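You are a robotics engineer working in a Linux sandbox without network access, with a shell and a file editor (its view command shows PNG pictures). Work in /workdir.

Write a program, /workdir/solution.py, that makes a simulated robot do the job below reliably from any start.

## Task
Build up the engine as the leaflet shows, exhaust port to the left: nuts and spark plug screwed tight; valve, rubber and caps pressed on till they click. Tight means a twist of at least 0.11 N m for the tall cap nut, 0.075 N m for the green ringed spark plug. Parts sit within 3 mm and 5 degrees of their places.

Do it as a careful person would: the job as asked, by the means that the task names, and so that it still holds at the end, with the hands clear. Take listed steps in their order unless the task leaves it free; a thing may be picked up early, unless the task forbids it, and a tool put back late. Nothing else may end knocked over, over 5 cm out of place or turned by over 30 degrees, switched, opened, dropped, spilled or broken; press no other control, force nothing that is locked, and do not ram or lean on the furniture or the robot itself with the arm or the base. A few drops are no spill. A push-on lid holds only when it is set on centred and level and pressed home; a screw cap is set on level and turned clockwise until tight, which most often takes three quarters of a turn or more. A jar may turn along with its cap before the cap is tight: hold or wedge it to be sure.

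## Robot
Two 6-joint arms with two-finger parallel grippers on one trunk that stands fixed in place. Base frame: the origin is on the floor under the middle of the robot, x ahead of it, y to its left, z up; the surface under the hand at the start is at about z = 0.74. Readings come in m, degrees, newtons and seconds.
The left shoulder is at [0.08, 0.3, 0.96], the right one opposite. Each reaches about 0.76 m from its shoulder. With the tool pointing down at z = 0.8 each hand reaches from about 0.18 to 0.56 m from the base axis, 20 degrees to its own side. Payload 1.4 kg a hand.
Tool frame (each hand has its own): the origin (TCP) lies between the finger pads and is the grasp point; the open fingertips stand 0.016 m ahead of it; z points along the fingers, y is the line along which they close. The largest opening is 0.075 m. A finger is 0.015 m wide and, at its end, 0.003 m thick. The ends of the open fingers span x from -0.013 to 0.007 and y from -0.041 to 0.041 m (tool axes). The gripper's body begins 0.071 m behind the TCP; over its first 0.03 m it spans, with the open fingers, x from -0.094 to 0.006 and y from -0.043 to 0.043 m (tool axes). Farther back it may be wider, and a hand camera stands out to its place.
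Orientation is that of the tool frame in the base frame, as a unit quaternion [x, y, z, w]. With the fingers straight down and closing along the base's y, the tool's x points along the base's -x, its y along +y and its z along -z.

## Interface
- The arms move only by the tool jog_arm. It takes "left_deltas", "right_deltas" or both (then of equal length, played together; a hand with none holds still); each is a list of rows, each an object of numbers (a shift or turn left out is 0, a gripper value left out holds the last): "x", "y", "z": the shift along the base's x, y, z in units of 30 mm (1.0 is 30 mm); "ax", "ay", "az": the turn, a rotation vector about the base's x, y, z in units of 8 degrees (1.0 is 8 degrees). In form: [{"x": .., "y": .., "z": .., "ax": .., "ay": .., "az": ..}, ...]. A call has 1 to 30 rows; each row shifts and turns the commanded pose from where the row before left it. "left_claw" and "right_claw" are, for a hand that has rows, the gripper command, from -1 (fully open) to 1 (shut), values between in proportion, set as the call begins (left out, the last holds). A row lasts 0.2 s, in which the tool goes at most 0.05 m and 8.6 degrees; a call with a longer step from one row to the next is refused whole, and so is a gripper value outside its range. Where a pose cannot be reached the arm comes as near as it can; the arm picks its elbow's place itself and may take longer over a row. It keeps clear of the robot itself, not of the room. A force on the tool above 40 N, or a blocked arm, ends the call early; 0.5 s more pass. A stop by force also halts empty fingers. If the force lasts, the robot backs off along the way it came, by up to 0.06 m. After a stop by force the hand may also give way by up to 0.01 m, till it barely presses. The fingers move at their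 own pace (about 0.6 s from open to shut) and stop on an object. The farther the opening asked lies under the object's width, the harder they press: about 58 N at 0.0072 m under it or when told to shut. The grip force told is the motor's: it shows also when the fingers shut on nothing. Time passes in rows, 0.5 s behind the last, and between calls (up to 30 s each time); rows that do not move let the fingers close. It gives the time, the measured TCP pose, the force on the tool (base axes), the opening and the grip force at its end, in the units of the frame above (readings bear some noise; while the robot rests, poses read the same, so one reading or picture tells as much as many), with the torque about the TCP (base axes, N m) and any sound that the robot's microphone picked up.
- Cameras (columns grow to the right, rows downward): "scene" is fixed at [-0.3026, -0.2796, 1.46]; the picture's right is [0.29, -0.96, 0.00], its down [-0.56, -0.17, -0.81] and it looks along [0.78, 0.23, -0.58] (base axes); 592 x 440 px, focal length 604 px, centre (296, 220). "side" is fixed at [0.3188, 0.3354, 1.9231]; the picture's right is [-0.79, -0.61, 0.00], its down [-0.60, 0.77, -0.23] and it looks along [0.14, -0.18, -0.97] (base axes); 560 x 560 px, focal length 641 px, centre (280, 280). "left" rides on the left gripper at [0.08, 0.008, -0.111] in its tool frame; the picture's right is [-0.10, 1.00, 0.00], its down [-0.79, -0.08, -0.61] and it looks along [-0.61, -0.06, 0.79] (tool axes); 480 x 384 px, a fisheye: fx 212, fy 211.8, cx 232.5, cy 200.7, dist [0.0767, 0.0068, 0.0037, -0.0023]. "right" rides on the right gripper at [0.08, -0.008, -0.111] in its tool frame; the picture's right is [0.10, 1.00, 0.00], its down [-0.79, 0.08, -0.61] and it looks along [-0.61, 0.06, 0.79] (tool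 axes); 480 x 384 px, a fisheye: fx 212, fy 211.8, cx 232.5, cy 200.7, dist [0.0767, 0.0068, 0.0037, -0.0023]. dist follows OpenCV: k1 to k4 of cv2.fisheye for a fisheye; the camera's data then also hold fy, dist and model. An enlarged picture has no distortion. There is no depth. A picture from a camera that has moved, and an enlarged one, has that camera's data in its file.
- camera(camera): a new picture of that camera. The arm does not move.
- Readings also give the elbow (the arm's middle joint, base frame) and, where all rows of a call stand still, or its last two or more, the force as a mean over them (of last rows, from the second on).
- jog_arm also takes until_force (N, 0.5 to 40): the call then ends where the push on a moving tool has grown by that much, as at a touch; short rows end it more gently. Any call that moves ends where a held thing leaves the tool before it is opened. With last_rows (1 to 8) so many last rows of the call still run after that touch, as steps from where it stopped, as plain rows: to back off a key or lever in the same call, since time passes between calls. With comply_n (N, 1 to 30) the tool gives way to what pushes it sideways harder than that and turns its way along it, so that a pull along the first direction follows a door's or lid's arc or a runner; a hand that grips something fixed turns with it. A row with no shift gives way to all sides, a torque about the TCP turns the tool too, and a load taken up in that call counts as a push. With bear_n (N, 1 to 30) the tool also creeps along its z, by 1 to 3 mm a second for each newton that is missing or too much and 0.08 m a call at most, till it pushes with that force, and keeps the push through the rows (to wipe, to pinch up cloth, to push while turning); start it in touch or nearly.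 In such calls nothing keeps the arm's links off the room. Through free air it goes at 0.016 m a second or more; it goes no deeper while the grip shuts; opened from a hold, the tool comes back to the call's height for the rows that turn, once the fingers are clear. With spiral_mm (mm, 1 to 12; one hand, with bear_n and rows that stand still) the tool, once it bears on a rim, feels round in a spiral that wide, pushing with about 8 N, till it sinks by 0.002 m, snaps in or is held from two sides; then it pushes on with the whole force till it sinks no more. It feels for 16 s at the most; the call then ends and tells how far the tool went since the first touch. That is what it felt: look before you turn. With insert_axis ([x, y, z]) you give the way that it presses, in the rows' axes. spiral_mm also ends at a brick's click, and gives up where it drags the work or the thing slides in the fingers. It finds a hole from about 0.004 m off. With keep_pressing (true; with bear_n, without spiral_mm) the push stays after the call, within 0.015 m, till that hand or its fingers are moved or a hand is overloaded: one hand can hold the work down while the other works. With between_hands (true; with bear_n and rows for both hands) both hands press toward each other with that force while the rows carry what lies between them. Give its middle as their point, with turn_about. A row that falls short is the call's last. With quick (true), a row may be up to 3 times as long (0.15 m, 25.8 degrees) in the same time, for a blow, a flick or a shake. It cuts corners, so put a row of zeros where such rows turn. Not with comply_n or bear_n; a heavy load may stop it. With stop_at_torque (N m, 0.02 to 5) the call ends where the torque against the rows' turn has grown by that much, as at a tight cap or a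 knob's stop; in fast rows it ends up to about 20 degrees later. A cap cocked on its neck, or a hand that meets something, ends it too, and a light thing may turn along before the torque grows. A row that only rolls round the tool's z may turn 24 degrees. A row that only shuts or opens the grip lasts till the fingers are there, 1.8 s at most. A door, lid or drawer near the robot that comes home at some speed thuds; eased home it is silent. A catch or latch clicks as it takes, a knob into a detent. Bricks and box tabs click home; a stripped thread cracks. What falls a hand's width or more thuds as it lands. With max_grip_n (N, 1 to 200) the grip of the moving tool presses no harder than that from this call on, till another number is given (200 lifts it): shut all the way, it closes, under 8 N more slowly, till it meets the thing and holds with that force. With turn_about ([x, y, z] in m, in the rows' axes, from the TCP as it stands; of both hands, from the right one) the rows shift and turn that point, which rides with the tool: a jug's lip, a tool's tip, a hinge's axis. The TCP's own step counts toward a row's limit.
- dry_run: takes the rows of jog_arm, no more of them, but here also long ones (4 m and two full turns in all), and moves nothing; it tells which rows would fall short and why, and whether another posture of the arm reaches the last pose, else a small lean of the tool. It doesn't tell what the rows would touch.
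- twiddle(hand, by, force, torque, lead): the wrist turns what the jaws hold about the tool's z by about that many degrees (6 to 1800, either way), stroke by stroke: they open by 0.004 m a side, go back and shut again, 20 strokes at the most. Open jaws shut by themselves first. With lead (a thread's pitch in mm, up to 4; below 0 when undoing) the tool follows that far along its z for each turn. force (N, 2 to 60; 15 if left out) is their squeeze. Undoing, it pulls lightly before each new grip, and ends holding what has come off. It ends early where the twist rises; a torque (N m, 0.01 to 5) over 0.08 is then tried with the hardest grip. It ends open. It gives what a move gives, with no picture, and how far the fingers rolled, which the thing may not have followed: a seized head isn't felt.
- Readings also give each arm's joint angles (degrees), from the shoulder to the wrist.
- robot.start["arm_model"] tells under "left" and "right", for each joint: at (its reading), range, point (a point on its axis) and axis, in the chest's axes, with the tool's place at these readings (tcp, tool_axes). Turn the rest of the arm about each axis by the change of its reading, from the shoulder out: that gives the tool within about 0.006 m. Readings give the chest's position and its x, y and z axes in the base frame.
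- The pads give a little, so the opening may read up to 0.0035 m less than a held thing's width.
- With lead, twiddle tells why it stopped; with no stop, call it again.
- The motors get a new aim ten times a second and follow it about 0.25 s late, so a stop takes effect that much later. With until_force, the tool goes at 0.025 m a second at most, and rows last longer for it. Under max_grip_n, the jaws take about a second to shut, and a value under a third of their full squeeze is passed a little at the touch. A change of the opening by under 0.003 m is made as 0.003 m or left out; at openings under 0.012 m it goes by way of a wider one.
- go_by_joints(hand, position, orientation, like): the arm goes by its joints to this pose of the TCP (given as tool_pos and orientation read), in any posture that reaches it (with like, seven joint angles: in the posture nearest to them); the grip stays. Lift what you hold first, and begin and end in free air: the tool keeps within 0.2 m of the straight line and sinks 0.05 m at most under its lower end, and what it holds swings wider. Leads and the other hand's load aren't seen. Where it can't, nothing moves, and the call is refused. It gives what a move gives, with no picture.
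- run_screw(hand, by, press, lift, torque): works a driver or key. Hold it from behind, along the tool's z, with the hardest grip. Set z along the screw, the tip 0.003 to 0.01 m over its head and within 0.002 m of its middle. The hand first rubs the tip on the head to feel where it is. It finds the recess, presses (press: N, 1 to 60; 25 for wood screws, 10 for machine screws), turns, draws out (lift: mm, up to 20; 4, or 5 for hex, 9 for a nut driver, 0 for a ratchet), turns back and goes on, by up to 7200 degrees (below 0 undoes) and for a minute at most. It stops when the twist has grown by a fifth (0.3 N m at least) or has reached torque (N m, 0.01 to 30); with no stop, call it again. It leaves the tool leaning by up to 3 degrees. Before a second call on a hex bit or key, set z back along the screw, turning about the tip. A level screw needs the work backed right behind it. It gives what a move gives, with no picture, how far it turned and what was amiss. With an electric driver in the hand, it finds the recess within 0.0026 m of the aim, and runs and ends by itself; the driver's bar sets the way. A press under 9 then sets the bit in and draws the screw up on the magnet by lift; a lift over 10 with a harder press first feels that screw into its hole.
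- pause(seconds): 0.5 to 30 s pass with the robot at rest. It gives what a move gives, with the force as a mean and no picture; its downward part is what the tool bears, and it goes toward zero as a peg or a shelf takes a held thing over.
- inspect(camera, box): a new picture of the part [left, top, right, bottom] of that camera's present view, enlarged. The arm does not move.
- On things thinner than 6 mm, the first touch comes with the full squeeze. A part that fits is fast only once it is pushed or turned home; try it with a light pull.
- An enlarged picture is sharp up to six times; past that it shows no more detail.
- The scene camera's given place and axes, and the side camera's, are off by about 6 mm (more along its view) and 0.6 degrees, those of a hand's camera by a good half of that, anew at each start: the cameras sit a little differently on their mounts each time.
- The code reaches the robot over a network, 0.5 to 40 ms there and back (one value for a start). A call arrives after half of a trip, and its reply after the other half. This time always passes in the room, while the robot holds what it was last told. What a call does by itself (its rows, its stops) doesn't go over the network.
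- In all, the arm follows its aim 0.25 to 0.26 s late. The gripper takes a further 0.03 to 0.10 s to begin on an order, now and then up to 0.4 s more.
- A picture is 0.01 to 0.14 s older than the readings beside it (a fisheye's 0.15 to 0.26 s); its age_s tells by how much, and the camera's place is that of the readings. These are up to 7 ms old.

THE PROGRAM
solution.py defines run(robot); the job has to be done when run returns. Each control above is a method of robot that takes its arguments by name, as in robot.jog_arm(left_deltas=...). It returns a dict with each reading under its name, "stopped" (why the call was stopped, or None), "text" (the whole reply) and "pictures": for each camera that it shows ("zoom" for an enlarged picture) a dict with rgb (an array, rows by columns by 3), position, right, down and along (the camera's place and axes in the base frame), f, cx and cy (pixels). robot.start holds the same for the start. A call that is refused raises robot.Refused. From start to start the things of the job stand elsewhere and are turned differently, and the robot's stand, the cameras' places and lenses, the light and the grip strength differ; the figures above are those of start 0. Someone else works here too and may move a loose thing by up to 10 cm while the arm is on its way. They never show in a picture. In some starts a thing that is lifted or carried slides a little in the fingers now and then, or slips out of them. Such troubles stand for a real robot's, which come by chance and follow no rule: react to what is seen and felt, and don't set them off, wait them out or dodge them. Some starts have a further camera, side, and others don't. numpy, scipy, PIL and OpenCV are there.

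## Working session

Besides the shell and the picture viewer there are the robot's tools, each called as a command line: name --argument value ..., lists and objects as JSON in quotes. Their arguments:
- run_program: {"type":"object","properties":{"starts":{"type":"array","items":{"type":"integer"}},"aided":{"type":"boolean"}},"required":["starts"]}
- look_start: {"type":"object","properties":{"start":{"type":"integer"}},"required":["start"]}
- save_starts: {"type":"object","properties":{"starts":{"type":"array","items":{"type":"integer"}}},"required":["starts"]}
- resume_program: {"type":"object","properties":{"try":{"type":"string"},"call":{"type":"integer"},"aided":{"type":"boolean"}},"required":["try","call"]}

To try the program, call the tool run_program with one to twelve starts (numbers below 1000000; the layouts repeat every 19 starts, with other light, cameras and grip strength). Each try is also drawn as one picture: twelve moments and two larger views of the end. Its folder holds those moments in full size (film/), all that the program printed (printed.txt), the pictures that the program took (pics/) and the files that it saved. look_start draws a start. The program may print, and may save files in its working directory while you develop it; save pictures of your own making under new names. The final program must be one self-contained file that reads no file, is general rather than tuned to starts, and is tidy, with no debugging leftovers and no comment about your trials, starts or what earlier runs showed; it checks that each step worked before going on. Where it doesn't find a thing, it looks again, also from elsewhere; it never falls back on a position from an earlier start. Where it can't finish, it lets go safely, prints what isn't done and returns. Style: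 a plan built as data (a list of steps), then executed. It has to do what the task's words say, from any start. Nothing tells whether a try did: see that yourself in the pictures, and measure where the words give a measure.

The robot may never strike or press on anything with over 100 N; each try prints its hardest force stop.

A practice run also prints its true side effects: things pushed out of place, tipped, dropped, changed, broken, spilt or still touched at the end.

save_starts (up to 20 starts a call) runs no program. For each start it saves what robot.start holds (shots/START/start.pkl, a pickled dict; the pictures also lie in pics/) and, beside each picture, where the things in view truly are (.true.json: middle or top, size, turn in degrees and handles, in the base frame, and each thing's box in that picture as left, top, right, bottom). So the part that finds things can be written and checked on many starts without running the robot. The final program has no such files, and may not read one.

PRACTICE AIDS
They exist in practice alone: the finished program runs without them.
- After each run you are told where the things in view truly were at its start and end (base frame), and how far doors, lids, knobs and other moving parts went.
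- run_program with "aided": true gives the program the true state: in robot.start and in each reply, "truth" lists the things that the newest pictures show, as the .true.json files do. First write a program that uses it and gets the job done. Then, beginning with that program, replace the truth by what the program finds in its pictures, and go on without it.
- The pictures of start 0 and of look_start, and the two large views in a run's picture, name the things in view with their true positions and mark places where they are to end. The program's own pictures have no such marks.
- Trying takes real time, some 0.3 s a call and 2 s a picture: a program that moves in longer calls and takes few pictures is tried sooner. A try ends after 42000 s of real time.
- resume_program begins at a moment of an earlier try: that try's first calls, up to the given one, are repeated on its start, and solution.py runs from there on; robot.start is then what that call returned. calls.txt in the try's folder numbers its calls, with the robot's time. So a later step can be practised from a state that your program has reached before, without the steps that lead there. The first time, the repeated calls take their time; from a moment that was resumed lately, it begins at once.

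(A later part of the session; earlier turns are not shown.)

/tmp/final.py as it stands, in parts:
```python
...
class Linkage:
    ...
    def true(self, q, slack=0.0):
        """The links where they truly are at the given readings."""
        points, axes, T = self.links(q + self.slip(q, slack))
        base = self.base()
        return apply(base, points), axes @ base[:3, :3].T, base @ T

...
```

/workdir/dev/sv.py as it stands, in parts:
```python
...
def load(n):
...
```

```bash
cd /workdir; sed -n 1,150p src/g_parts.py; grep -n "def head_shape" -A28 src/b_shapes.py; cat src/i_plan.py
```

```text
# ---------------------------------------------------------------- the parts, and how they may be held

ANY_LEAN, ALL_ROUND, STEEP = range(-96, 102, 6), range(-176, 181, 8), range(-24, 66, 6)


def pinch(centre, across, width, reach, leans, cost=0.0):
    """Holds that close along a line through a part (mm), with the fingertips reaching so far past it.

    A lean is the tool's angle from the part's axis; above zero the hand's camera is on the low side."""
    holds = []
    for lean in leans:
        R = stance(heading(across) - math.pi / 2, lean * DEG)
        position = np.array(centre) - R @ [min(2.4 - 0.8 * reach, 0), 0, 16 - reach]
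        holds.append((pose(position * MM, R), width * MM, cost))
    return holds


def round_pinch(height, width, reach, cost=0.0, leans=ANY_LEAN):
    return pinch((0, 0, height), Y, width, reach, leans, cost)


def end_pinch(length, reach):
    """Holds on the two ends of a part that lies."""
    middle = Z * length / 2
    return [(about(middle * MM, rot(X * way * math.pi / 2)) @ T, width, cost)
            for T, width, cost in pinch(middle, Y, length, reach, [0], 0.3) for way in (1, -1)]


def blade_span(R, line, height):
    """Where a finger's two edges are along a level line, so high over its lowest corner, and that corner's z (mm)."""
    blade = np.array([(FINGER_EDGE, 0, -59), (FINGER_EDGE, 0, 16)] + [(x, 0, z) for z, x in FINGER[:, :2]]) @ R.T
    along, z = blade @ line, blade[:, 2]
    low = z.argmin()
    edges = slice(low, None, -1), slice(low, None)
    return [np.interp(z[low] + height, z[edge], along[edge]) for edge in edges], z[low]


def disc_pinch(width, depth, leans, cost):
    """Holds on the rim of a disc, with the fingers' lowest corner so deep under its lower face (mm)."""
    holds = []
    for lean in leans:
        R = stance(0.0, lean * DEG)
        ends, lowest = blade_span(R, X, depth + 1.25)
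        holds.append((pose(np.array([-np.mean(ends), 0, -depth - lowest]) * MM, R), width * MM, cost))
    return holds


def fin_pinch(x, end):
    """Holds on the end of one of the head's fins, which stands at this x and reaches to this y (mm)."""
    return [(shifted(turn(Z, math.pi / 2) @ T, np.array([x, overlap - end, 0]) * MM), width, cost)
            for overlap, height, cost in ((11, 13.5, 0), (7, 13.5, 0.8), (11, 17, 1))
            for T, width, _ in disc_pinch(3, -height, range(30, 66, 3), 0)]


def wall_pinch(bore, outside, top, depth, sides, leans, wedging=0.0):
    """Holds with one finger in a bore and one outside, their lowest corner so deep under the top (mm).

    The finger is a blade whose middle slants by 21 degrees; the further that is from upright, the more the bore's
    rim wedges it out."""
    holds = []
    for side, way, lean in itertools.product(sides, (1, -1), leans):
        out = compass(side * DEG)
        R = stance(heading(way * out) - math.pi / 2, lean * DEG)
        ends, lowest = blade_span(R, np.cross(out, Z), depth)
        inner = math.sqrt(bore ** 2 - ((ends[0] - ends[1]) / 2) ** 2)
        position = out * (inner + outside) / 2 - np.cross(out, Z) * np.mean(ends) + Z * (top - depth - lowest)
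        slant = abs(lean - 21)
        holds.append((pose(position * MM, R), (outside - inner) * MM, slant / 60 + wedging * max(slant - 12, 0) ** 2))
    return holds


def gasket_pinch(bore, outside):
    """Holds on the wall of a gasket: deep ones for the rack, and shallow ones in case it lies on the bare bench."""
    shallow = wall_pinch(bore, outside, 0.75, 0, [0], range(-12, 40, 6))
    return wall_pinch(bore, outside, 0.75, 5.5, [0], STEEP) + [(T, width, 12 + cost) for T, width, cost in shallow]


def tipped(shape, tilt, spin=0.0):
    """The pose of a shape that is spun, then tipped over by so many degrees, and set down on the origin."""
    R = rot(Y * tilt * DEG) @ rot(Z * spin * DEG)
    return pose([*-(R @ shape.middle)[:2], -(shape.corners @ R[2]).min()], R)


MARGINS = (7 * MM, 4.5 * MM, 3 * MM)


class Sort:
    """A sort of thing: its shape, how many turns about z leave it the same (0 if round), and its colours.

    It may lie in each of its rests (tilt and spin), or lean on something at one of its slants. With a lift,
    it may lie that much higher, on something that it hides. After each of its twin turns it looks much the same.
    If it lies in none of these ways, it is looked for at each of its tilts."""

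    def __init__(self, name, shape, order, hues, count=1, rests=((0, 0),), slants=(), lift=0.0, twins=(),
                 tilts=range(12, 181, 12)):
        self.name, self.shape, self.order, self.hues, self.count, self.lift = name, shape, order, hues, count, lift
        self.rests = [tipped(shape, *rest) for rest in rests]
        self.twins = [about(shape.middle * Z, rot(np.array(twin) * DEG)) for twin in twins]
        self.slants, self.tilts = [tipped(shape, tilt, 30) for tilt in slants], tilts

    def turned(self, rest, step):
        order = self.order if abs(rest[2, 2]) > 0.99 else 1
        return [turn(Z, yaw) @ rest for yaw in (np.arange(0, 2 * math.pi / order - 0.01, step) if order else [0.0])]


class Kind(Sort):
    """A sort of part. Its frame has z up as it sits in the engine, and the origin at its lower end.

    Its drags are holds that serve only to slide it over the bench. From its plain match on, a fit is beyond doubt;
    up to its faint match, it may be no more than the edges of its seat."""

    def __init__(self, name, shape, order, hues, holds, grip, weight=0.0, drags=(), plain=0.72, faint=0.62, **more):
        super().__init__(name, shape, order, hues, **more)
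        self.grip, self.weight, self.plain, self.faint = grip, weight, plain, faint
        self.spins = poses_of(np.zeros(3), turns(2, np.arange(order or 24) * 2 * math.pi / (order or 24)))
        self.ups = np.vstack([(rest @ self.spins)[:, 2, :3] for rest in self.rests])
        self.holds, self.widths, self.costs = (np.array(column) for column in zip(*holds, *drags))
        self.drags = np.arange(len(self.holds)) >= len(holds)
        balls = hand_balls(self.widths.min() + 2 * MARGINS[-1])
        ways = np.array([rot(X * a) @ (x, 0, z) for a in (-0.5, -0.1, 0.1, 0.5) for x, z in polygon(1.0, 72)])
        self.extremes = balls[np.unique((ways @ balls[:, :3].T + balls[:, 3]).argmax(1))]


GREY, YELLOW, WOOD = ["grey"], ["yellow", "wood"], ["wood"]
SLANTS, SLIGHT, UP_TO_LEVEL = (66, 78, 102, 114, 126), range(6, 31, 6), range(10, 91, 10)
QUARTERS, FLIP = [90 * Z, 180 * Z, 270 * Z], [180 * X]

BLOCK = Sort("block", block_shape(), 1, WOOD, twins=QUARTERS)
BOARD = Sort("board", board_shape(), 1, WOOD, twins=[180 * Z])
RACK = Sort("rack", rack_shape(), 2, WOOD)
LEAFLET = Sort("leaflet", leaflet_shape(), 1, GREY)

OIL_CAP = Kind("oil cap", oil_cap_shape(), 0, YELLOW,
               round_pinch(17, 26, 5, 0, ALL_ROUND) + round_pinch(14.5, 26, 3, 0.8, ALL_ROUND) + end_pinch(24.2, 3), 40,
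               rests=[(0, 0), (180, 0), (90, 0), (62, 0)], twins=FLIP)
VALVE = Kind("valve", valve_shape(), 2, GREY,
             pinch((0, 0, 30.5), Y, 48, 4, ANY_LEAN) + pinch((0, 0, 30.5), X, 44, 4, ANY_LEAN, 0.3)
             + [hold for a in range(0, 180, 15) for hold in pinch((0, 0, 41), compass(a * DEG), 26, 3, STEEP, 0.5)],
             40, rests=[(0, 0), (52.4, 0), (72.9, 90), (180, 0)], twins=[90 * Z])
RUBBER = Kind("rubber", rubber_shape(), 0, GREY,
              round_pinch(21, 36.7, 7) + round_pinch(15, 36.7, 3, 0.5, ALL_ROUND), 30,
              rests=[(0, 0), (180, 0), (90, 0)], twins=FLIP)
DOWEL = Kind("dowel", dowel_shape(), 0, GREY, round_pinch(10.5, 10, 4.5) + round_pinch(10, 10, 2, 0.6, ALL_ROUND)
             + end_pinch(16, 2), 40,
             count=2, rests=[(0, 0), (90, 0)], tilts=UP_TO_LEVEL)
BASE_GASKET = Kind("base gasket", gasket_shape(86, 26.6, 5.4, "green"), 4, ["green"],
                   gasket_pinch(26.6, 43), 20, plain=0.82, lift=0.014, tilts=SLIGHT)
BARREL = Kind("barrel", barrel_shape(True), 1, GREY,
              wall_pinch(21.2, 47, 74, 13.5, range(0, 360, 90), range(0, 61, 3), 0.04)
              + wall_pinch(21.2, 61.5, 74, 13.5, range(45, 360, 90), range(0, 61, 3), 0.04), 200, 6.3,
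121:def head_shape():
122-    s = Shape(2.0)
123-    s.slab(94, 94, 12, 0, 12, "grey")
124-    s.ring(7.6, 12)
125-    for x, y in STUDS:
126-        s.ring(4.4, 12, at(x, y))
127-    sideways = pose(matrix=np.c_[Y, Z, X])
128-    for side in (1, -1):
129-        for x, end, top in ((15.1, 46, 14.7), (43, 40, 12.9)):
130-            outline = np.array([(-end, 12), (end, 12), (end, 18.7), (top, 32), (-top, 32), (-end, 18.7)])
131-            s.prism(outline, side * x - 1.5, side * x + 1.5, "grey", sideways)
132-        s.prism(np.array([(17, 12), (46, 12), (46, 18.7), (17, 30.6)]) * [side, 1], -1.5, 1.5, "grey", sideways)
133-    return s.finish()
134-
135-
136-def washer_shape():
137-    s = Shape(0.8)
138-    s.lathe([(8, 0), (8, 2.5)], "yellow")
139-    s.ring(3.9, 0)
140-    s.ring(3.9, 2.5)
141-    return s.finish()
142-
143-
144-def nut_shape():
145-    s = Shape(0.8)
146-    s.prism(hexagon(13), 0, 24.8, "grey")
147-    s.solid(np.vstack([level(hexagon(13), 24.8), level(hexagon(11), 26)]), "grey")
148-    s.loop(hexagon(11), 26)
149-    s.ring(4.4, 0)


# ---------------------------------------------------------------- the plan

# Each step puts a part on its seat, a point in the frame of the part that bears it. At each of its gates (heights
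# over the seat) the part enters something: it is lined up to within its play, and lowered by a depth, or at least
# by enough; where it sticks, it is stirred under a push. The fingers take it so low over the seat, and then
# finish the work. Lengths are in mm, the push is in N.
Step = collections.namedtuple("Step", "kind bearer seat gates play depth enough push low finish")

WASHER_STEPS = [Step(WASHER, None, (x, y, 171), (STUD_TOP - 171,), 0.5, 4.5, 1.3, 3, 9.5, "drop") for x, y in STUDS]
NUT_STEPS = [Step(NUT, None, (x, y, 173.5), (STUD_TOP - 173.5,), 0.6, 6, 2, 3, 2, "screw") for x, y in STUDS]

# A step that comes a second time sees that its part is still there: each washer's does so just before its nut's.
PLAN = [
    Step(OIL_CAP, None, (140, -12, 77.8), (10.2,), 0.6, 6, 1.3, 6, 0, "press"),
    Step(VALVE, None, (86, 0, 62), (26,), 0.8, 12, 6, 4, 0, "press"),
    Step(RUBBER, VALVE, (0, 0, 34), (10,), 0.7, 7, 3.5, 9, 0, "press"),
    *[Step(DOWEL, None, (x, y, 87), (STUD_TOP - 87,), 0.65, 7, 3, 3, 6, "drop") for x, y in STUDS[:2]],
    Step(BASE_GASKET, None, (0, 0, DECK), (STUD_TOP - DECK,), 0.9, 7, 3, 2, 48, "aim"),
    Step(BARREL, None, (0, 0, 83.5), (STUD_TOP - 93.5, 48.7, 10), 1.0, 7, 3, 4, 0, "bed"),
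    Step(HEAD_GASKET, None, (0, 0, 157.5), (STUD_TOP - 157.5,), 0.55, 7, 3, 2, 6, "drop"),
    Step(HEAD, None, (0, 0, 159), (STUD_TOP - 159,), 0.7, 7, 3, 4, 0, "bed"),
    *WASHER_STEPS,
    *itertools.chain(*zip(WASHER_STEPS, NUT_STEPS)),
    Step(PLUG, HEAD, (0, 0, 0), (12,), 0.8, 6, 2, 3, 3, "screw"),
    Step(PLUG_CAP, PLUG, (0, 0, 40), (29,), 0.7, 7, 3.5, 7, 0, "press"),
]
```

```bash
cd /workdir/runs; ls -d */ | tr '\n' ' ' | cut -c1-1500; echo; for f in */log.txt; do if grep -q "drag plan\|rake (" $f || grep -q " drag " $f; then n=$(grep -c "drag plan" $f); m=$(grep -c "missed the head" $f); echo "$f dragplans $n missed $m rakes $(grep -c ' rake ' $f)"; fi; done 2>/dev/null | tail -40
```

```text
002_start0/ 003_start0/ 005_start0/ 005_start11/ 005_start13/ 005_start14/ 005_start16/ 005_start2/ 005_start37/ 005_start4/ 006_start27/ 006_start9/ 007_start2/ 008_start27/ 008_start28/ 008_start9/ 009_start0/ 010_start1/ 010_start9/ 011_start9/ 012_start9/ 013_start0/ 013_start9/ 014_start0/ 014_start9/ 015_start9/ 016_start9/ 017_start9/ 018_start9/ 019_start9/ 020_start9/ 021_start9/ 022_start9/ 023_start9/ 024_start9/ 025_start9/ 026_start9/ 027_start9/ 028_start9/ 029_start9/ 030_start9/ 031_start9/ 032_start9/ 033_start9/ 034_start9/ 035_start9/ 036_start9/ 037_start9/ 038_start9/ 039_start9/ 040_start9/ 041_start9/ 042_start9/ 043_start9/ 044_start9/ 045_start9/ 046_start0/ 046_start1/ 046_start2/ 046_start3/ 046_start4/ 046_start5/ 046_start6/ 046_start7/ 046_start8/ 046_start9/ 047_start10/ 047_start11/ 047_start12/ 047_start13/ 047_start14/ 047_start15/ 047_start16/ 047_start17/ 047_start18/ 048_start0/ 048_start1/ 048_start2/ 048_start3/ 048_start4/ 048_start5/ 048_start6/ 048_start7/ 048_start8/ 048_start9/ 049_start10/ 049_start11/ 049_start12/ 049_start13/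 049_start14/ 049_start15/ 049_start16/ 049_start17/ 049_start18/ 050_start12/ 051_start0/ 052_start0/ 053_start3/ 054_start3/ 055_start0/ 056_start9/ 057_start9/ 058_start9/ 059_start9/ 060_start0/ 060_start9/ 061_start9/ 062_start9/ 063_start9/ 064_start1/ 064_start10/ 064_start12/ 064_start13/ 064_start15/ 064_start16/ 064_start18/ 064_start2/ 064_start4/ 064_start5/ 064_start8/ 064_start9/ 065_start0/ 065

069_start24/log.txt dragplans 1 missed 0 rakes 0
069_start25/log.txt dragplans 2 missed 0 rakes 0
069_start30/log.txt dragplans 3 missed 1 rakes 0
069_start34/log.txt dragplans 1 missed 0 rakes 0
069_start36/log.txt dragplans 3 missed 0 rakes 0
073_start38/log.txt dragplans 2 missed 0 rakes 0
073_start41/log.txt dragplans 1 missed 0 rakes 0
073_start44/log.txt dragplans 1 missed 0 rakes 0
073_start62/log.txt dragplans 2 missed 1 rakes 0
073_start71/log.txt dragplans 1 missed 0 rakes 1
073_start72/log.txt dragplans 1 missed 0 rakes 0
073_start74/log.txt dragplans 1 missed 0 rakes 0
075_start79/log.txt dragplans 2 missed 1 rakes 0
075_start83/log.txt dragplans 1 missed 0 rakes 0
075_start87/log.txt dragplans 5 missed 2 rakes 0
075_start90/log.txt dragplans 1 missed 0 rakes 1
075_start93/log.txt dragplans 1 missed 0 rakes 0
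076_start102/log.txt dragplans 1 missed 0 rakes 0
076_start76/log.txt dragplans 2 missed 0 rakes 0
076_start80/log.txt dragplans 1 missed 0 rakes 0
076_start81/log.txt dragplans 1 missed 0 rakes 0
076_start82/log.txt dragplans 2 missed 0 rakes 0
076_start91/log.txt dragplans 1 missed 0 rakes 0
076_start98/log.txt dragplans 6 missed 2 rakes 0
079_start87/log.txt dragplans 0 missed 0 rakes 0
081_start100/log.txt dragplans 2 missed 1 rakes 0
081_start101/log.txt dragplans 1 missed 0 rakes 0
081_start106/log.txt dragplans 2 missed 1 rakes 0
081_start112/log.txt dragplans 1 missed 0 rakes 3
081_start121/log.txt dragplans 1 missed 0 rakes 9
081_start95/log.txt dragplans 1 missed 0 rakes 6
081_start99/log.txt dragplans 1 missed 0 rakes 0
082_start101/log.txt dragplans 1 missed 0 rakes 3
084_start114/log.txt dragplans 1 missed 0 rakes 3
084_start118/log.txt dragplans 1 missed 0 rakes 0
084_start119/log.txt dragplans 3 missed 1 rakes 0
084_start120/log.txt dragplans 1 missed 0 rakes 6
086_start125/log.txt dragplans 4 missed 2 rakes 3
086_start137/log.txt dragplans 1 missed 0 rakes 0
086_start139/log.txt dragplans 1 missed 0 rakes 0
```

```bash
cd /workdir; python3 - <<'E'
import json,glob,numpy as np
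for n in range(19):
    fs=glob.glob(f'shots/{n}/pics/*.true.json')
    got={}
    for f in fs:
        j=json.load(open(f))
        items=j if isinstance(j,list) else j.get('things',j)
        for it in items:
            got[it['name']]=it
    h=[v for k,v in got.items() if 'head' in k and 'gasket' not in k]
    if n==0: print(list(got)); print(h)
    for it in h:
        p=np.array(it.get('middle') or it.get('top'))
        print(n,it['name'],p.round(3),it.get('turn',it.get('turned')),round(min(np.hypot(*(p[:2]-[0.08,s*0.3])) for s in (1,-1)),3))
E
```

```text
['base gasket', 'copper head gasket', 'finned barrel', 'cylinder head', 'hollow dowel', 'thick washer', 'tall cap nut', 'green ringed spark plug', 'plug cap']
[{'name': 'cylinder head', 'centre': [0.797, 0.244, 0.756], 'size': [0.094, 0.094, 0.032], 'yaw': -70.0, 'tilt': 0, 'foot_top_z': [0.74, 0.772], 'box': [194, 276, 235, 306]}]Traceback (most recent call last):
  File "<stdin>", line 14, in <module>
TypeError: unsupported operand type(s) for *: 'NoneType' and 'float'
```

```bash
cd /workdir; python3 - <<'E'
import json,glob,numpy as np
for n in range(19):
    fs=glob.glob(f'shots/{n}/pics/*.true.json')
    got={}
    for f in fs:
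        j=json.load(open(f))
        items=j if isinstance(j,list) else j.get('things',j)
        for it in items:
            got[it['name']]=it
    it=got.get('cylinder head')
    if it:
        p=np.array(it['centre']);f=min(([0.0,s*0.3] for s in (1,-1)),key=lambda f:np.hypot(*(p[:2]-f)))
        d=p[:2]-f
        print(n,p.round(3),it['yaw'],round(np.hypot(*d),3),'bearing',round(np.degrees(np.arctan2(d[1],d[0]))))
E
cd runs; for r in 086_start125 084_start119 081_start106 081_start100 075_start87; do echo == $r; grep -n "drag\|missed the head\|rake\|landed" $r/log.txt | cut -c1-200 | head -30; done
```

```text
0 [0.797 0.244 0.756] -70.0 0.799 bearing -4
1 [0.431 0.293 0.756] -84.0 0.431 bearing -1
2 [0.535 0.171 0.756] 133.0 0.55 bearing -14
3 [0.796 0.238 0.756] 16.0 0.798 bearing -4
4 [0.751 0.141 0.756] -94.0 0.768 bearing -12
5 [0.759 0.124 0.756] 81.0 0.779 bearing -13
6 [0.759 0.074 0.756] -122.0 0.792 bearing -17
7 [0.718 0.178 0.756] -17.0 0.728 bearing -10
8 [0.499 0.273 0.756] 177.0 0.5 bearing -3
9 [0.511 0.3   0.756] -16.0 0.511 bearing 0
10 [0.448 0.46  0.756] 27.0 0.476 bearing 20
11 [0.807 0.23  0.756] -84.0 0.81 bearing -5
12 [0.406 0.645 0.756] -53.0 0.533 bearing 40
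13 [0.418 0.378 0.756] 168.0 0.425 bearing 11
14 [0.77  0.098 0.756] 45.0 0.796 bearing -15
15 [0.733 0.165 0.756] -20.0 0.745 bearing -10
16 [0.441 0.286 0.756] -80.0 0.441 bearing -2
17 [0.774 0.239 0.756] -49.0 0.776 bearing -5
18 [0.481 0.403 0.756] 16.0 0.492 bearing 12
== 086_start125
516:787 drag plan [('left', 'hold 48 lean 57', 'skew 21', 12, False)]
540:head: the fingers have missed the head
544:816 drag plan [('left', 'hold 48 lean 57', 'skew 21', 12, False)]
559:head: the fingers have missed the head
563:840 drag plan [('left', 'hold 96 lean 57', 'skew 28', 25, False)]
577:855 drag [-0.87 -0.5   0.  ] [-112.6   -65.01    0.      0.     -0.     10.  ] 20
578:856 dragged 2.60 [ 1.6   2.38 -0.18  0.11  0.15 -0.18]
581:866 rake left [-30.31  17.5    0.  ] 48.00
584:872 rake at [ 0.02 -1.88  4.94  0.18 -0.13 -0.24]
587:874 rake down [ 1.06 -2.28  4.08  0.06 -0.49 -0.32]
588:875 raked [-2.46 -4.35  0.68  0.48  0.35 -0.3 ]
591:884 drag plan [('left', 'hold 87 lean 33', 'skew 14', 25, False)]
605:899 drag [-0.64 -0.77  0.  ] [-109.36 -130.21    0.      0.      0.    -70.  ] 24
606:900 dragged 3.00 [ 3.19  5.86  0.43  1.25 -0.63  0.45]
== 084_start119
478:715 drag plan [('left', 'hold 120 lean 56', 'skew 25', 17, False)]
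491:head: the fingers have missed the head
495:738 drag plan [('left', 'hold 83 lean 54', 'skew 20', 25, False)]
511:754 drag [-0.87 -0.5   0.  ] [-129.99  -74.95    0.     -0.     -0.    -40.  ] 24
516:764 drag plan [('left', 'hold 20 lean 45', 'skew 0', 17, False)]
526:777 drag [-0.87 -0.5   0.  ] [-77.94 -45.     0.     0.     0.     0.  ] 13
527:778 dragged 2.80 [ 2.33  3.97 -0.57 -0.15  0.35  0.65]
== 081_start106
502:749 drag plan [('left', 'hold 48 lean 57', 'skew 21', 12, [-0.42, 0.02, 0.0], 1.0)]
513:head: the fingers have missed the head
517:771 drag plan [('left', 'hold 96 lean 57', 'skew 28', 25, [-0.44, 0.02, 0.02], 0.9)]
529:785 drag [-0.87 -0.5   0.  ] [-129.92  -75.02    0.      0.      0.     10.  ] 24
530:786 dragged 2.70 [ 3.33  2.18  2.9   0.43 -0.5   0.31]
== 081_start100
432:644 drag plan [('left', 'hold 120 lean 56', 'skew 25', 17, [-0.3, -0.0, -0.01], 1.0)]
447:head: the fingers have missed the head
451:668 drag plan [('left', 'hold 83 lean 53', 'skew 22', 17, [-0.31, -0.0, -0.01], 1.0)]
476:689 drag [-0.94 -0.34  0.  ] [-84.57 -30.77   0.    -0.    -0.   -20.  ] 16
477:690 dragged 3.20 [ 4.06  4.76  2.31  1.18 -1.44  0.19]
== 075_start87
454:739 drag plan [('left', 'hold 48 lean 57', 'skew 21', 17, [-0.42, 0.02, 0.0], 1.0)]
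477:head: the fingers have missed the head
481:767 drag plan [('left', 'hold 107 lean 54', 'skew 28', 25, [-0.44, 0.02, 0.02], 0.9)]
492:head: the fingers have missed the head
496:789 drag plan [('left', 'hold 107 lean 58', 'skew 25', 25, [-0.45, 0.03, 0.02], 0.9)]
521:810 drag [-0.77 -0.64  0.  ] [-114.91  -96.42    0.      0.      0.      0.  ] 24
522:811 dragged 2.90 [ 3.65  4.49  1.96  0.7  -0.13  0.3 ]
525:821 drag plan [('left', 'hold 95 lean 54', 'skew 0', 17, [-0.31, 0.02, 0.0], 1.0)]
549:841 drag [-0.64 -0.77  0.  ] [-19.28 -22.94   0.     0.     0.   -10.  ] 6
550:842 dragged 2.70 [ 2.05  5.14  0.71 -0.09 -0.24  1.03]
553:852 drag plan [('left', 'hold 93 lean 48', 'skew 0', 17, [-0.29, 0.02, 0.0], 1.0)]
567:867 drag [-0.87 -0.5   0.  ] [-95.24 -54.88   0.    -0.     0.   -40.  ] 18
568:868 dragged 2.90 [-0.13  0.11 -0.51  0.29 -0.25  0.57]
```

```bash
cd /workdir/runs; sed -n 512,608p 086_start125/log.txt | cut -c1-190; echo ====; sed -n 476,516p 084_start119/log.txt | cut -c1-190
```

```text
778 standing 0.23 False
CK call 778 t 881 cpu 161 done 8 head gasket
787 look at head (array([-0.02,  1.18,  0.49, -0.16, -0.05,  0.07]), 1.02)
787 plan head inf []
787 drag plan [('left', 'hold 48 lean 57', 'skew 21', 12, False)]
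791 level [0. 0. 0. 0. 0. 0.]
792 examine head 0.76 [-0.03  2.48  2.05  0.36 -0.02  0.21]
794 examine head 0.77 [ 0.07 -1.16 -0.06 -0.04  0.05 -0.25]
796 examine head 0.75 [ 0.17 -0.45  0.39  0.01 -0.03 -0.07]
797 settle [-0.47 -3.32 -2.62 -0.04  0.08 -0.06]
798    step left [ 0.    0.21  0.    0.    1.02 -0.58] share [ nan 1.27  nan  nan 0.53 0.86] boost [1.7  1.15 1.15 1.15 1.15 1.15] friction [ 0.    2.07  0.    0.    0.92 -0.74]
798 settle [-0.52 -1.33 -2.64  0.2  -0.    0.  ]
799    step left [0.   0.21 0.   0.   0.47 0.  ] share [ nan 1.35  nan  nan 0.64  nan] boost [1.7  1.15 1.15 1.15 1.15 1.15] friction [0.   2.07 0.   0.   0.92 0.  ]
799 settle [-0.96 -0.44 -2.42  0.26 -0.01  0.09]
800    step left [ 0.    0.    0.    0.6   0.   -0.66] share [ nan  nan  nan 1.46  nan 0.59] boost [1.7  1.15 1.15 1.15 1.15 1.15] friction [ 0.    0.    0.    1.38  0.   -0.74]
800 settle [ 0.5  -0.13 -1.75  0.32 -0.22 -0.01]
801    step left [ 0.    0.    0.73 -1.19  0.    0.  ] share [ nan  nan 0.93 1.22  nan  nan] boost [1.7  1.15 1.15 1.15 1.15 1.15] friction [ 0.    0.    1.14 -1.37  0.    0.  ]
801 settle [-0.13  0.03  1.61  0.35 -0.03 -0.  ]
802    step left [ 0.    0.    0.   -0.28  0.    0.32] share [ nan  nan  nan 2.69  nan 1.17] boost [1.7  1.15 1.15 1.15 1.15 1.15] friction [ 0.    0.    0.   -1.38  0.    0.74]
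802 settle [-1.92  0.26 -0.2   0.27  0.19  0.08]
803    step left [0.   0.   0.   0.34 0.   0.  ] share [ nan  nan  nan 0.71  nan  nan] boost [1.7  1.15 1.15 1.15 1.15 1.15] friction [0.   0.   0.   1.38 0.   0.  ]
803 settle [-0.54  0.17  1.43  0.28  0.06  0.06]
804    step left [ 0.  0.  0.  0.  0. -0.] share [   nan    nan    nan    nan    nan -39.44] boost [1.7  1.15 1.15 1.15 1.15 1.15] friction [ 0.    0.    0.    0.    0.   -0.74]
804 settle [-0.59  0.35  1.42  0.27  0.06  0.11]
805    step left [0.   0.   0.   0.   0.   0.17] share [  nan   nan   nan   nan   nan -0.68] boost [1.7  1.15 1.15 1.15 1.15 1.15] friction [0.   0.   0.   0.   0.   0.74]
805 settle [-0.68  0.56  1.47  0.28  0.07  0.08]
806    step left [ 0.    0.   -0.74  1.23  0.    0.66] share [ nan  nan 3.59 1.65  nan 0.91] boost [1.7  1.15 1.15 1.15 1.15 1.35] friction [ 0.    0.   -1.14  1.38  0.    0.74]
807 grip 0.30 of 3.00 0.10 [ 5.58 -1.34 13.35 -0.5  -0.9  -0.52]
head: the fingers have missed the head
CK call 809 t 927 cpu 165 trouble
816 look at head (array([ 0.71, -0.49, -1.87, -0.18, -0.23,  0.18]), 1.07)
816 plan head inf []
816 drag plan [('left', 'hold 48 lean 57', 'skew 21', 12, False)]
820 level [0. 0. 0. 0. 0. 0.]
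821 examine head 0.76 [-0.38  1.01  1.76  0.4   0.02  0.06]
823 examine head 0.76 [-0.34 -0.14  0.37 -0.1  -0.   -0.18]
825 examine head 0.75 [ 0.17 -0.25  0.29 -0.03 -0.04 -0.01]
826 settle [ 0.15 -2.79 -2.25 -0.   -0.01 -0.  ]
827    step left [ 0.    0.    0.83 -1.28  0.93  0.  ] share [  nan   nan -0.04  0.66  0.89   nan] boost [1.7  1.15 1.15 1.15 1.15 1.15] friction [ 0.    0.    1.15 -1.31  0.95  0.  ]
827 settle [-0.34 -0.37  1.72  0.17  0.07  0.23]
828    step left [ 0.    0.    0.   -0.25  0.    0.  ] share [ nan  nan  nan 1.24  nan  nan] boost [1.7  1.15 1.15 1.15 1.15 1.15] friction [ 0.    0.    0.   -1.31  0.    0.  ]
828 settle [-0.66 -0.08  1.77  0.16  0.13  0.22]
829    step left [ 0.    0.   -0.84  1.41  0.    0.  ] share [ nan  nan 1.55 0.97  nan  nan] boost [1.7  1.15 1.15 1.15 1.15 1.15] friction [ 0.    0.   -1.15  1.32  0.    0.  ]
829 settle [-2.35  0.4  -4.91  0.18  0.15  0.21]
830    step left [0.   0.   0.65 0.   0.   0.  ] share [ nan  nan 0.71  nan  nan  nan] boost [1.7  1.15 1.15 1.15 1.15 1.15] friction [0.   0.   1.15 0.   0.   0.  ]
830 settle [ 0.2  -0.02  0.65  0.16 -0.09  0.2 ]
831 grip 0.00 of 3.00 36.40 [ 3.52 -0.86  5.95 -0.65 -0.89 -0.67]
head: the fingers have missed the head
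CK call 833 t 961 cpu 167 trouble
840 look at head (array([ 6.04, -0.49, -1.91, -0.01, -0.15,  7.31]), 1.07)
840 plan head inf []
840 drag plan [('left', 'hold 96 lean 57', 'skew 28', 25, False)]
844 level [0. 0. 0. 0. 0. 0.]
845 examine head 0.77 [-1.15  1.24  1.72  0.25  0.02 -0.12]
847 examine head 0.77 [-0.33 -0.49  0.05  0.1   0.05  0.02]
849 examine head 0.80 [ 0.15 -0.15  0.37 -0.07  0.02  0.1 ]
850 settle [ 0.53 -2.68 -1.26  0.01  0.04  0.02]
851    step left [0.   0.   0.   0.   0.99 0.39] share [ nan  nan  nan  nan 0.73 1.01] boost [1.7  1.15 1.15 1.15 1.15 1.15] friction [0.   0.   0.   0.   0.93 0.74]
851 settle [ 0.08 -0.24 -2.34  0.04 -0.01  0.32]
852    step left [ 0.    0.    0.82 -1.16  0.   -0.41] share [ nan  nan 1.07 0.73  nan 0.44] boost [1.7  1.15 1.15 1.15 1.15 1.15] friction [ 0.    0.    1.16 -1.3   0.   -0.74]
852 settle [ 2.04 -0.1   4.05  0.09 -0.09  0.29]
853    step left [ 0.    0.   -0.53  0.    0.    0.  ] share [ nan  nan 0.45  nan  nan  nan] boost [1.7  1.15 1.15 1.15 1.15 1.15] friction [ 0.    0.   -1.16  0.    0.    0.  ]
853 settle [-0.52  0.1  -0.52  0.11  0.17  0.29]
854 grip 2.60 of 3.00 22.10 [ 2.2  -3.58  2.29 -0.53 -1.   -1.28]
855 examine head 0.25 [-13.6   15.33  -9.01   0.11   2.21  23.81]
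855 drag [-0.87 -0.5   0.  ] [-112.6   -65.01    0.      0.     -0.     10.  ] 20
856 dragged 2.60 [ 1.6   2.38 -0.18  0.11  0.15 -0.18]
866 look at head (array([14.77, 10.08, -2.1 , -0.03, -0.25, 15.91]), 1.06)
866 plan head inf []
866 rake left [-30.31  17.5    0.  ] 48.00
870 level [-1.86 -0.17  1.34  0.4   0.59  0.03]
871 examine head 0.96 [-1.88  0.04  2.56  0.77  0.5  -0.07]
872 rake at [ 0.02 -1.88  4.94  0.18 -0.13 -0.24]
873   sink 10.94 short 10.44
874   sink 10.94 short 9.23
874 rake down [ 1.06 -2.28  4.08  0.06 -0.49 -0.32]
875 raked [-2.46 -4.35  0.68  0.48  0.35 -0.3 ]
884 look at head (array([ 3.01, 11.56, -2.49, -0.54, -0.44, 20.66]), 1.07)
884 plan head inf []
884 drag plan [('left', 'hold 87 lean 33', 'skew 14', 25, False)]
888 level [ 0.1  -0.21 -0.78 -0.15 -0.23  0.01]
889 examine head 0.78 [ 0.31  0.22  0.83 -0.19 -0.19  0.12]
891 examine head 0.76 [-0.11 -0.06  0.12 -0.12  0.13 -0.09]
893 examine head 0.72 [ 0.13 -0.24  0.06  0.04 -0.05 -0.05]
894 settle [-0.25 -1.41 -2.41  0.06  0.04  0.03]
895    step left [ 0.    0.23  0.    0.    0.4  -0.87] share [ nan 0.78  nan  nan 0.59 0.81] boost [1.7  1.15 1.15 1.15 1.15 1.15] friction [ 0.    2.    0.    0.    0.93 -0.72]
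895 settle [-1.95 -0.02 -2.52  0.27  0.17 -0.14]
896    step left [ 0.    0.    0.44  0.    0.   -0.5 ] share [ nan  nan 0.13  nan  nan 0.78] boost [1.7  1.15 1.15 1.15 1.15 1.15] friction [ 0.    0.    1.16  0.    0.   -0.72]
896 settle [-1.47  0.33 -1.44  0.32  0.15 -0.24]
897    step left [0.   0.   0.   0.   0.28 2.32] share [ nan  nan  nan  nan 0.7  0.94] boost [1.7  1.15 1.15 1.15 1.15 1.15] friction [0.   0.   0.   0.   0.93 0.72]
897 settle [-0.   -0.25 -0.88  0.03 -0.09  0.42]
898 grip 3.00 of 3.00 22.30 [-0.87  0.07  1.09  0.3   0.44 -1.57]
899 examine head 0.29 [18.71 -6.4   4.52 -0.49 -1.98  6.75]
899 drag [-0.64 -0.77  0.  ] [-109.36 -130.21    0.      0.      0.    -70.  ] 24
900 dragged 3.00 [ 3.19  5.86  0.43  1.25 -0.63  0.45]
910 look at head (array([-3.57,  4.32, -0.97,  0.  , -0.22, -7.93]), 1.04)
910 plan head 0.21 [('left', 'hold 11 lean 42', 'skew 0', 47, ([0.0, 0.0, 0.16], 1.0))]
====
715 look at head (array([ 1.32,  0.4 ,  0.3 ,  0.05, -0.23, -0.04]), 1.04)
715 plan head inf []
715 drag plan [('left', 'hold 120 lean 56', 'skew 25', 17, False)]
719 level [ 0.62  0.15 -1.49  0.56  0.43 -0.02]
720 examine head 0.81 [-0.43  1.48 -1.71  0.44  0.75  0.12]
722 examine head 0.79 [-0.02 -0.08 -0.2  -0.02  0.13 -0.01]
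724 examine head 0.85 [ 0.42  0.13 -0.03  0.03 -0.11 -0.02]
725 settle [ 0.44  2.84 -4.29  0.05  0.18  0.02]
726    step left [ 0.    0.    1.16 -1.48 -0.99  0.  ] share [ nan  nan 0.85 1.56 0.44  nan] boost [1.7  1.15 1.15 1.15 1.15 1.15] friction [ 0.    0.    1.14 -1.35 -0.77  0.  ]
726 settle [-1.58 -1.42  1.77 -0.07  0.52 -0.13]
727    step left [ 0.    0.   -0.97  1.78  0.56  0.  ] share [ nan  nan 1.47 0.62 0.96  nan] boost [1.7  1.15 1.15 1.15 1.15 1.15] friction [ 0.    0.   -1.14  1.35  0.77  0.  ]
727 settle [-1.8   0.08  2.19  0.03  0.39  0.02]
728    step left [ 0.    0.   -1.3   2.43  0.    0.  ] share [ nan  nan 1.31 1.01  nan  nan] boost [1.7  1.15 1.15 1.15 1.15 1.15] friction [ 0.    0.   -1.14  1.35  0.    0.  ]
728 settle [-0.68 -0.04  0.45 -0.01  0.03  0.04]
729 grip 0.00 of 3.00 3.80 [ 5.88 -0.38  8.49 -0.34 -1.83 -0.21]
head: the fingers have missed the head
CK call 731 t 826 cpu 183 trouble
738 look at head (array([ -1.28,  -3.74,   1.96,  -0.66,  -0.86, -12.91]), 1.03)
738 plan head inf []
738 drag plan [('left', 'hold 83 lean 54', 'skew 20', 25, False)]
742 level [-0.96 -0.17  0.64 -0.13 -0.06  0.05]
743 examine head 0.78 [ 0.37 -1.16  0.69 -0.18  0.09  0.01]
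745 examine head 0.79 [-0.35  0.36 -0.19  0.15  0.24 -0.23]
747 examine head 0.81 [-0.19 -0.04 -0.09 -0.05  0.17 -0.05]
748 settle [-3.47 -3.43 -5.78 -0.02  0.21 -0.15]
749    step left [0.   0.   0.73 0.   1.52 0.  ] share [ nan  nan 1.64  nan 0.86  nan] boost [1.7  1.15 1.15 1.15 1.15 1.15] friction [0.   0.   1.17 0.   0.74 0.  ]
749 settle [ 0.53 -0.68  3.43  0.14 -0.1   0.24]
750    step left [ 0.   -0.29  0.    0.    0.   -0.43] share [  nan -0.26   nan   nan   nan  1.14] boost [1.7  1.15 1.15 1.15 1.15 1.15] friction [ 0.   -2.11  0.    0.    0.   -0.74]
750 settle [-2.76  1.07 -2.56  0.39  0.16  0.16]
751    step left [0.   0.   0.   0.92 0.   0.  ] share [ nan  nan  nan 1.57  nan  nan] boost [1.7  1.15 1.15 1.15 1.15 1.15] friction [0.   0.   0.   1.36 0.   0.  ]
751 settle [ 2.23 -0.53  1.62  0.17 -0.35  0.17]
752    step left [ 0.    0.    0.   -0.66  0.    0.  ] share [ nan  nan  nan 0.33  nan  nan] boost [1.7  1.15 1.15 1.15 1.15 1.15] friction [ 0.    0.    0.   -1.35  0.    0.  ]
752 settle [ 0.88  0.03  0.61  0.24 -0.23  0.15]
753 grip 2.60 of 3.00 24.00 [ 2.83 -3.62  4.94 -1.31 -0.7  -0.9 ]
754 examine head 0.83 [-1.4   5.53  0.91 -0.37 -0.34 15.84]
754 drag [-0.87 -0.5   0.  ] [-129.99  -74.95    0.     -0.     -0.    -40.  ] 24
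head: the left arm was stopped: stopped in row 13 (left hand): the held thing left the tool; the commanded pose is now the measured one
CK call 755 t 862 cpu 185 trouble
764 look at head (array([-46.26, -19.93,  -1.16,   0.35,  -0.36, -11.25]), 0.99)
764 plan head inf []
764 drag plan [('left', 'hold 20 lean 45', 'skew 0', 17, False)]
```

```bash
cd /workdir/runs; for r in 081_start106 081_start100 075_start87 075_start79 076_start98 073_start62 069_start30; do echo == $r; grep -B1 "missed the head\| drag \[" $r/log.txt | grep -v "^--" | cut -c1-150; grep -A14 "drag plan" $r/log.txt | grep -c landed; done; grep -h -A22 "drag plan" 08[146]_*/log.txt 076*/log.txt | grep "drag plan\| grip " | cut -c1-130; sed -n 1,120p ../src/e_arm.py | grep -n "FINGER\|PAD" 
```

```text
== 081_start106
762 grip 0.00 of 3.00 37.80 [ 4.43 -0.25  7.84 -0.53 -1.69 -0.38]
head: the fingers have missed the head
785 examine head 0.32 [-16.53  10.63 -10.09   0.78   0.67  30.92]
785 drag [-0.87 -0.5   0.  ] [-129.92  -75.02    0.      0.      0.     10.  ] 24
0
== 081_start100
659 grip 0.00 of 3.00 0.00 [ 7.99  0.04 10.29 -0.06 -1.87  0.47]
head: the fingers have missed the head
689 examine head 0.55 [-0.13 11.27  2.14 -2.95  0.2  19.15]
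689 drag [-0.94 -0.34  0.  ] [-84.57 -30.77   0.    -0.    -0.   -20.  ] 16
0
== 075_start87
758 grip 0.00 of 3.00 0.30 [ 2.96 -0.45  6.73 -0.24 -0.43 -0.63]
head: the fingers have missed the head
780 grip 0.00 of 3.00 42.40 [ 3.55 -5.65  5.86 -2.03 -1.05 -0.17]
head: the fingers have missed the head
810 examine head 0.29 [-20.51  10.4  -11.2    0.19   0.09  15.78]
810 drag [-0.77 -0.64  0.  ] [-114.91  -96.42    0.      0.      0.      0.  ] 24
841 examine head 0.81 [-0.84  1.78 -0.02  0.06  0.23  0.74]
841 drag [-0.64 -0.77  0.  ] [-19.28 -22.94   0.     0.     0.   -10.  ] 6
867 examine head 0.75 [-0.58  0.45 -0.13 -0.03 -0.03  0.08]
867 drag [-0.87 -0.5   0.  ] [-95.24 -54.88   0.    -0.     0.   -40.  ] 18
0
== 075_start79
946 grip 0.00 of 3.00 19.00 [ 4.65  2.24 11.59  0.34  0.29  0.24]
head: the fingers have missed the head
976 examine head 0.54 [ -7.31  -4.59   1.66  -0.12  -0.05 -11.06]
976 drag [-0.77 -0.64  0.  ] [-160.89 -135.01    0.     -0.      0.     10.  ] 31
0
== 076_start98
784 grip 0.00 of 3.00 0.00 [ 3.95  0.3   7.39  1.2  -0.61  1.61]
head: the fingers have missed the head
813 grip 0.00 of 3.00 4.10 [ -0.86   1.49 -13.75  -1.31  -2.03  -0.25]
head: the fingers have missed the head
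0
== 073_start62
679 grip 0.00 of 3.00 0.70 [ 6.78 -1.42  5.93 -1.14 -2.89 -0.65]
head: the fingers have missed the head
704 examine head 0.29 [ 19.42  -3.07  14.53   1.73   0.81 -17.68]
704 drag [-0.94 -0.34  0.  ] [-122.16  -44.46    0.      0.      0.      0.  ] 19
0
== 069_start30
695 grip 0.00 of 3.00 39.40 [ 3.27 -0.51  5.75 -0.82 -0.68 -0.85]
head: the fingers have missed the head
723 examine head 0.28 [ -9.26  13.95 -10.27   1.21   2.04  34.7 ]
723 drag [-0.77 -0.64  0.  ] [-114.92  -96.43    0.      0.      0.     10.  ] 24
748 examine head 0.79 [ 0.1  -0.44 -0.   -0.03  0.11 -0.49]
748 drag [-0.98 -0.17  0.  ] [-68.92 -12.08   0.    -0.    -0.   -60.  ] 24
0
644 drag plan [('left', 'hold 120 lean 56', 'skew 25', 17, [-0.3, -0.0, -0.01], 1.0)]
659 grip 0.00 of 3.00 0.00 [ 7.99  0.04 10.29 -0.06 -1.87  0.47]
668 drag plan [('left', 'hold 83 lean 53', 'skew 22', 17, [-0.31, -0.0, -0.01], 1.0)]
789 drag plan [('left', 'hold 83 lean 55', 'skew 14', 25, [-0.34, 0.03, 0.01], 1.0)]
807 grip 2.70 of 3.00 24.10 [ 1.87 -0.92  2.77 -1.26 -0.16  1.57]
749 drag plan [('left', 'hold 48 lean 57', 'skew 21', 12, [-0.42, 0.02, 0.0], 1.0)]
762 grip 0.00 of 3.00 37.80 [ 4.43 -0.25  7.84 -0.53 -1.69 -0.38]
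771 drag plan [('left', 'hold 96 lean 57', 'skew 28', 25, [-0.44, 0.02, 0.02], 0.9)]
784 grip 2.70 of 3.00 23.10 [-0.36 -4.64  1.14 -0.69  0.24 -0.43]
772 drag plan [('left', 'hold 92 lean 47', 'skew 14', 25, [-0.39, -0.02, 0.01], 1.0)]
788 grip 2.80 of 3.00 23.10 [ 1.4   0.69  1.13  0.56 -0.46 -0.88]
895 drag plan [('left', 'hold 87 lean 33', 'skew 14', 25, [-0.29, -0.04, 0.01], 1.0)]
913 grip 2.90 of 3.00 21.80 [-2.35  0.58  1.74  1.72 -0.18  0.41]
775 drag plan [('left', 'hold 95 lean 54', 'skew 14', 25, [-0.43, -0.0, 0.01], 1.0)]
794 grip 2.70 of 3.00 27.70 [ 0.28 -0.93  0.79 -0.41  0.28 -0.37]
743 drag plan [('left', 'hold 93 lean 48', 'skew 0', 17, [-0.32, -0.01, 0.0], 1.0)]
756 grip 2.90 of 3.00 22.80 [-0.38  0.03  0.07 -0.05 -0.03  0.08]
922 drag plan [('left', 'hold 95 lean 54', 'skew 14', 25, False)]
934 grip 2.80 of 3.00 18.80 [ 0.29 -0.41  1.11  0.42  0.62 -1.59]
737 drag plan [('left', 'hold 93 lean 48', 'skew 0', 17, False)]
756 grip 2.70 of 3.00 23.70 [ 0.69 -0.29 -0.51 -0.18 -0.15  1.45]
715 drag plan [('left', 'hold 120 lean 56', 'skew 25', 17, False)]
729 grip 0.00 of 3.00 3.80 [ 5.88 -0.38  8.49 -0.34 -1.83 -0.21]
738 drag plan [('left', 'hold 83 lean 54', 'skew 20', 25, False)]
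753 grip 2.60 of 3.00 24.00 [ 2.83 -3.62  4.94 -1.31 -0.7  -0.9 ]
764 drag plan [('left', 'hold 20 lean 45', 'skew 0', 17, False)]
776 grip 2.80 of 3.00 23.50 [-0.97  0.03 -0.33  0.46 -0.14  0.31]
723 drag plan [('left', 'hold 83 lean 54', 'skew 7', 25, False)]
741 grip 2.70 of 3.00 24.30 [-0.2  -0.74  0.18 -0.8   0.54  0.86]
787 drag plan [('left', 'hold 48 lean 57', 'skew 21', 12, False)]
816 drag plan [('left', 'hold 48 lean 57', 'skew 21', 12, False)]
831 grip 0.00 of 3.00 36.40 [ 3.52 -0.86  5.95 -0.65 -0.89 -0.67]
840 drag plan [('left', 'hold 96 lean 57', 'skew 28', 25, False)]
854 grip 2.60 of 3.00 22.10 [ 2.2  -3.58  2.29 -0.53 -1.   -1.28]
884 drag plan [('left', 'hold 87 lean 33', 'skew 14', 25, False)]
898 grip 3.00 of 3.00 22.30 [-0.87  0.07  1.09  0.3   0.44 -1.57]
718 drag plan [('left', 'hold 93 lean 48', 'skew 0', 17, False)]
730 grip 3.00 of 3.00 23.00 [ 2.61 -0.7  -0.48  0.16 -0.86 -0.32]
768 drag plan [('left', 'hold 83 lean 55', 'skew 14', 25, False)]
786 grip 2.90 of 3.00 17.20 [ 2.14 -1.91 -0.04  0.17 -0.31 -1.31]
751 drag plan [('left', 'hold 93 lean 52', 'skew 29', 25, [-0.31, 0.01, 0.01], 1.0)]
764 grip 2.70 of 3.00 22.70 [ 0.07  2.91  1.91 -0.44  1.89 -1.41]
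631 drag plan [('left', 'hold 94 lean 52', 'skew 16', 25, [-0.43, 0.01, 0.01], 1.0)]
663 drag plan [('left', 'hold 94 lean 51', 'skew 0', 17, [-0.35, -0.02, -0.0], 1.0)]
676 grip 2.70 of 3.00 18.30 [ 0.36  0.46  0.21 -0.68  0.    0.35]
766 drag plan [('left', 'hold 93 lean 48', 'skew 0', 17, [-0.32, -0.01, 0.0], 1.0)]
779 grip 2.90 of 3.00 24.20 [ 0.72 -0.2   0.54  0.4   0.16 -0.42]
850 drag plan [('left', 'hold 119 lean 54', 'skew 10', 25, [-0.31, 0.0, -0.0], 1.0)]
865 grip 2.60 of 3.00 24.40 [0.47 1.08 2.15 0.06 0.78 1.41]
813 drag plan [('left', 'hold 83 lean 54', 'skew 7', 25, [-0.33, 0.04, 0.0], 1.0)]
824 grip 2.80 of 3.00 24.10 [-0.1  -0.67  1.93  0.03 -0.    0.01]
836 drag plan [('left', 'hold 92 lean 45', 'skew 0', 17, [-0.33, -0.02, -0.0], 1.0)]
848 grip 2.80 of 3.00 23.90 [ 1.1  -0.62  0.69  0.18 -0.34  0.23]
872 grip 34.70 of 33.20 57.30 [ 0.47  0.02 -0.33 -0.55  0.16 -0.23]
676 drag plan [('left', 'hold 93 lean 52', 'skew 29', 25, [-0.36, 0.03, 0.01], 1.0)]
690 grip 2.60 of 3.00 20.20 [ 0.82  2.57  2.71 -0.99 -0.09  1.28]
768 drag plan [('left', 'hold 57 lean 57', 'skew 35', 25, [-0.44, -0.01, 0.02], 0.9)]
784 grip 0.00 of 3.00 0.00 [ 3.95  0.3   7.39  1.2  -0.61  1.61]
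793 drag plan [('left', 'hold 57 lean 57', 'skew 35', 25, [-0.45, -0.01, 0.02], 0.9)]
822 drag plan []
828 drag plan []
834 drag plan []
840 drag plan []
87:    finger = FINGER_BALLS + [0, opening / 2, 0, 0]
```

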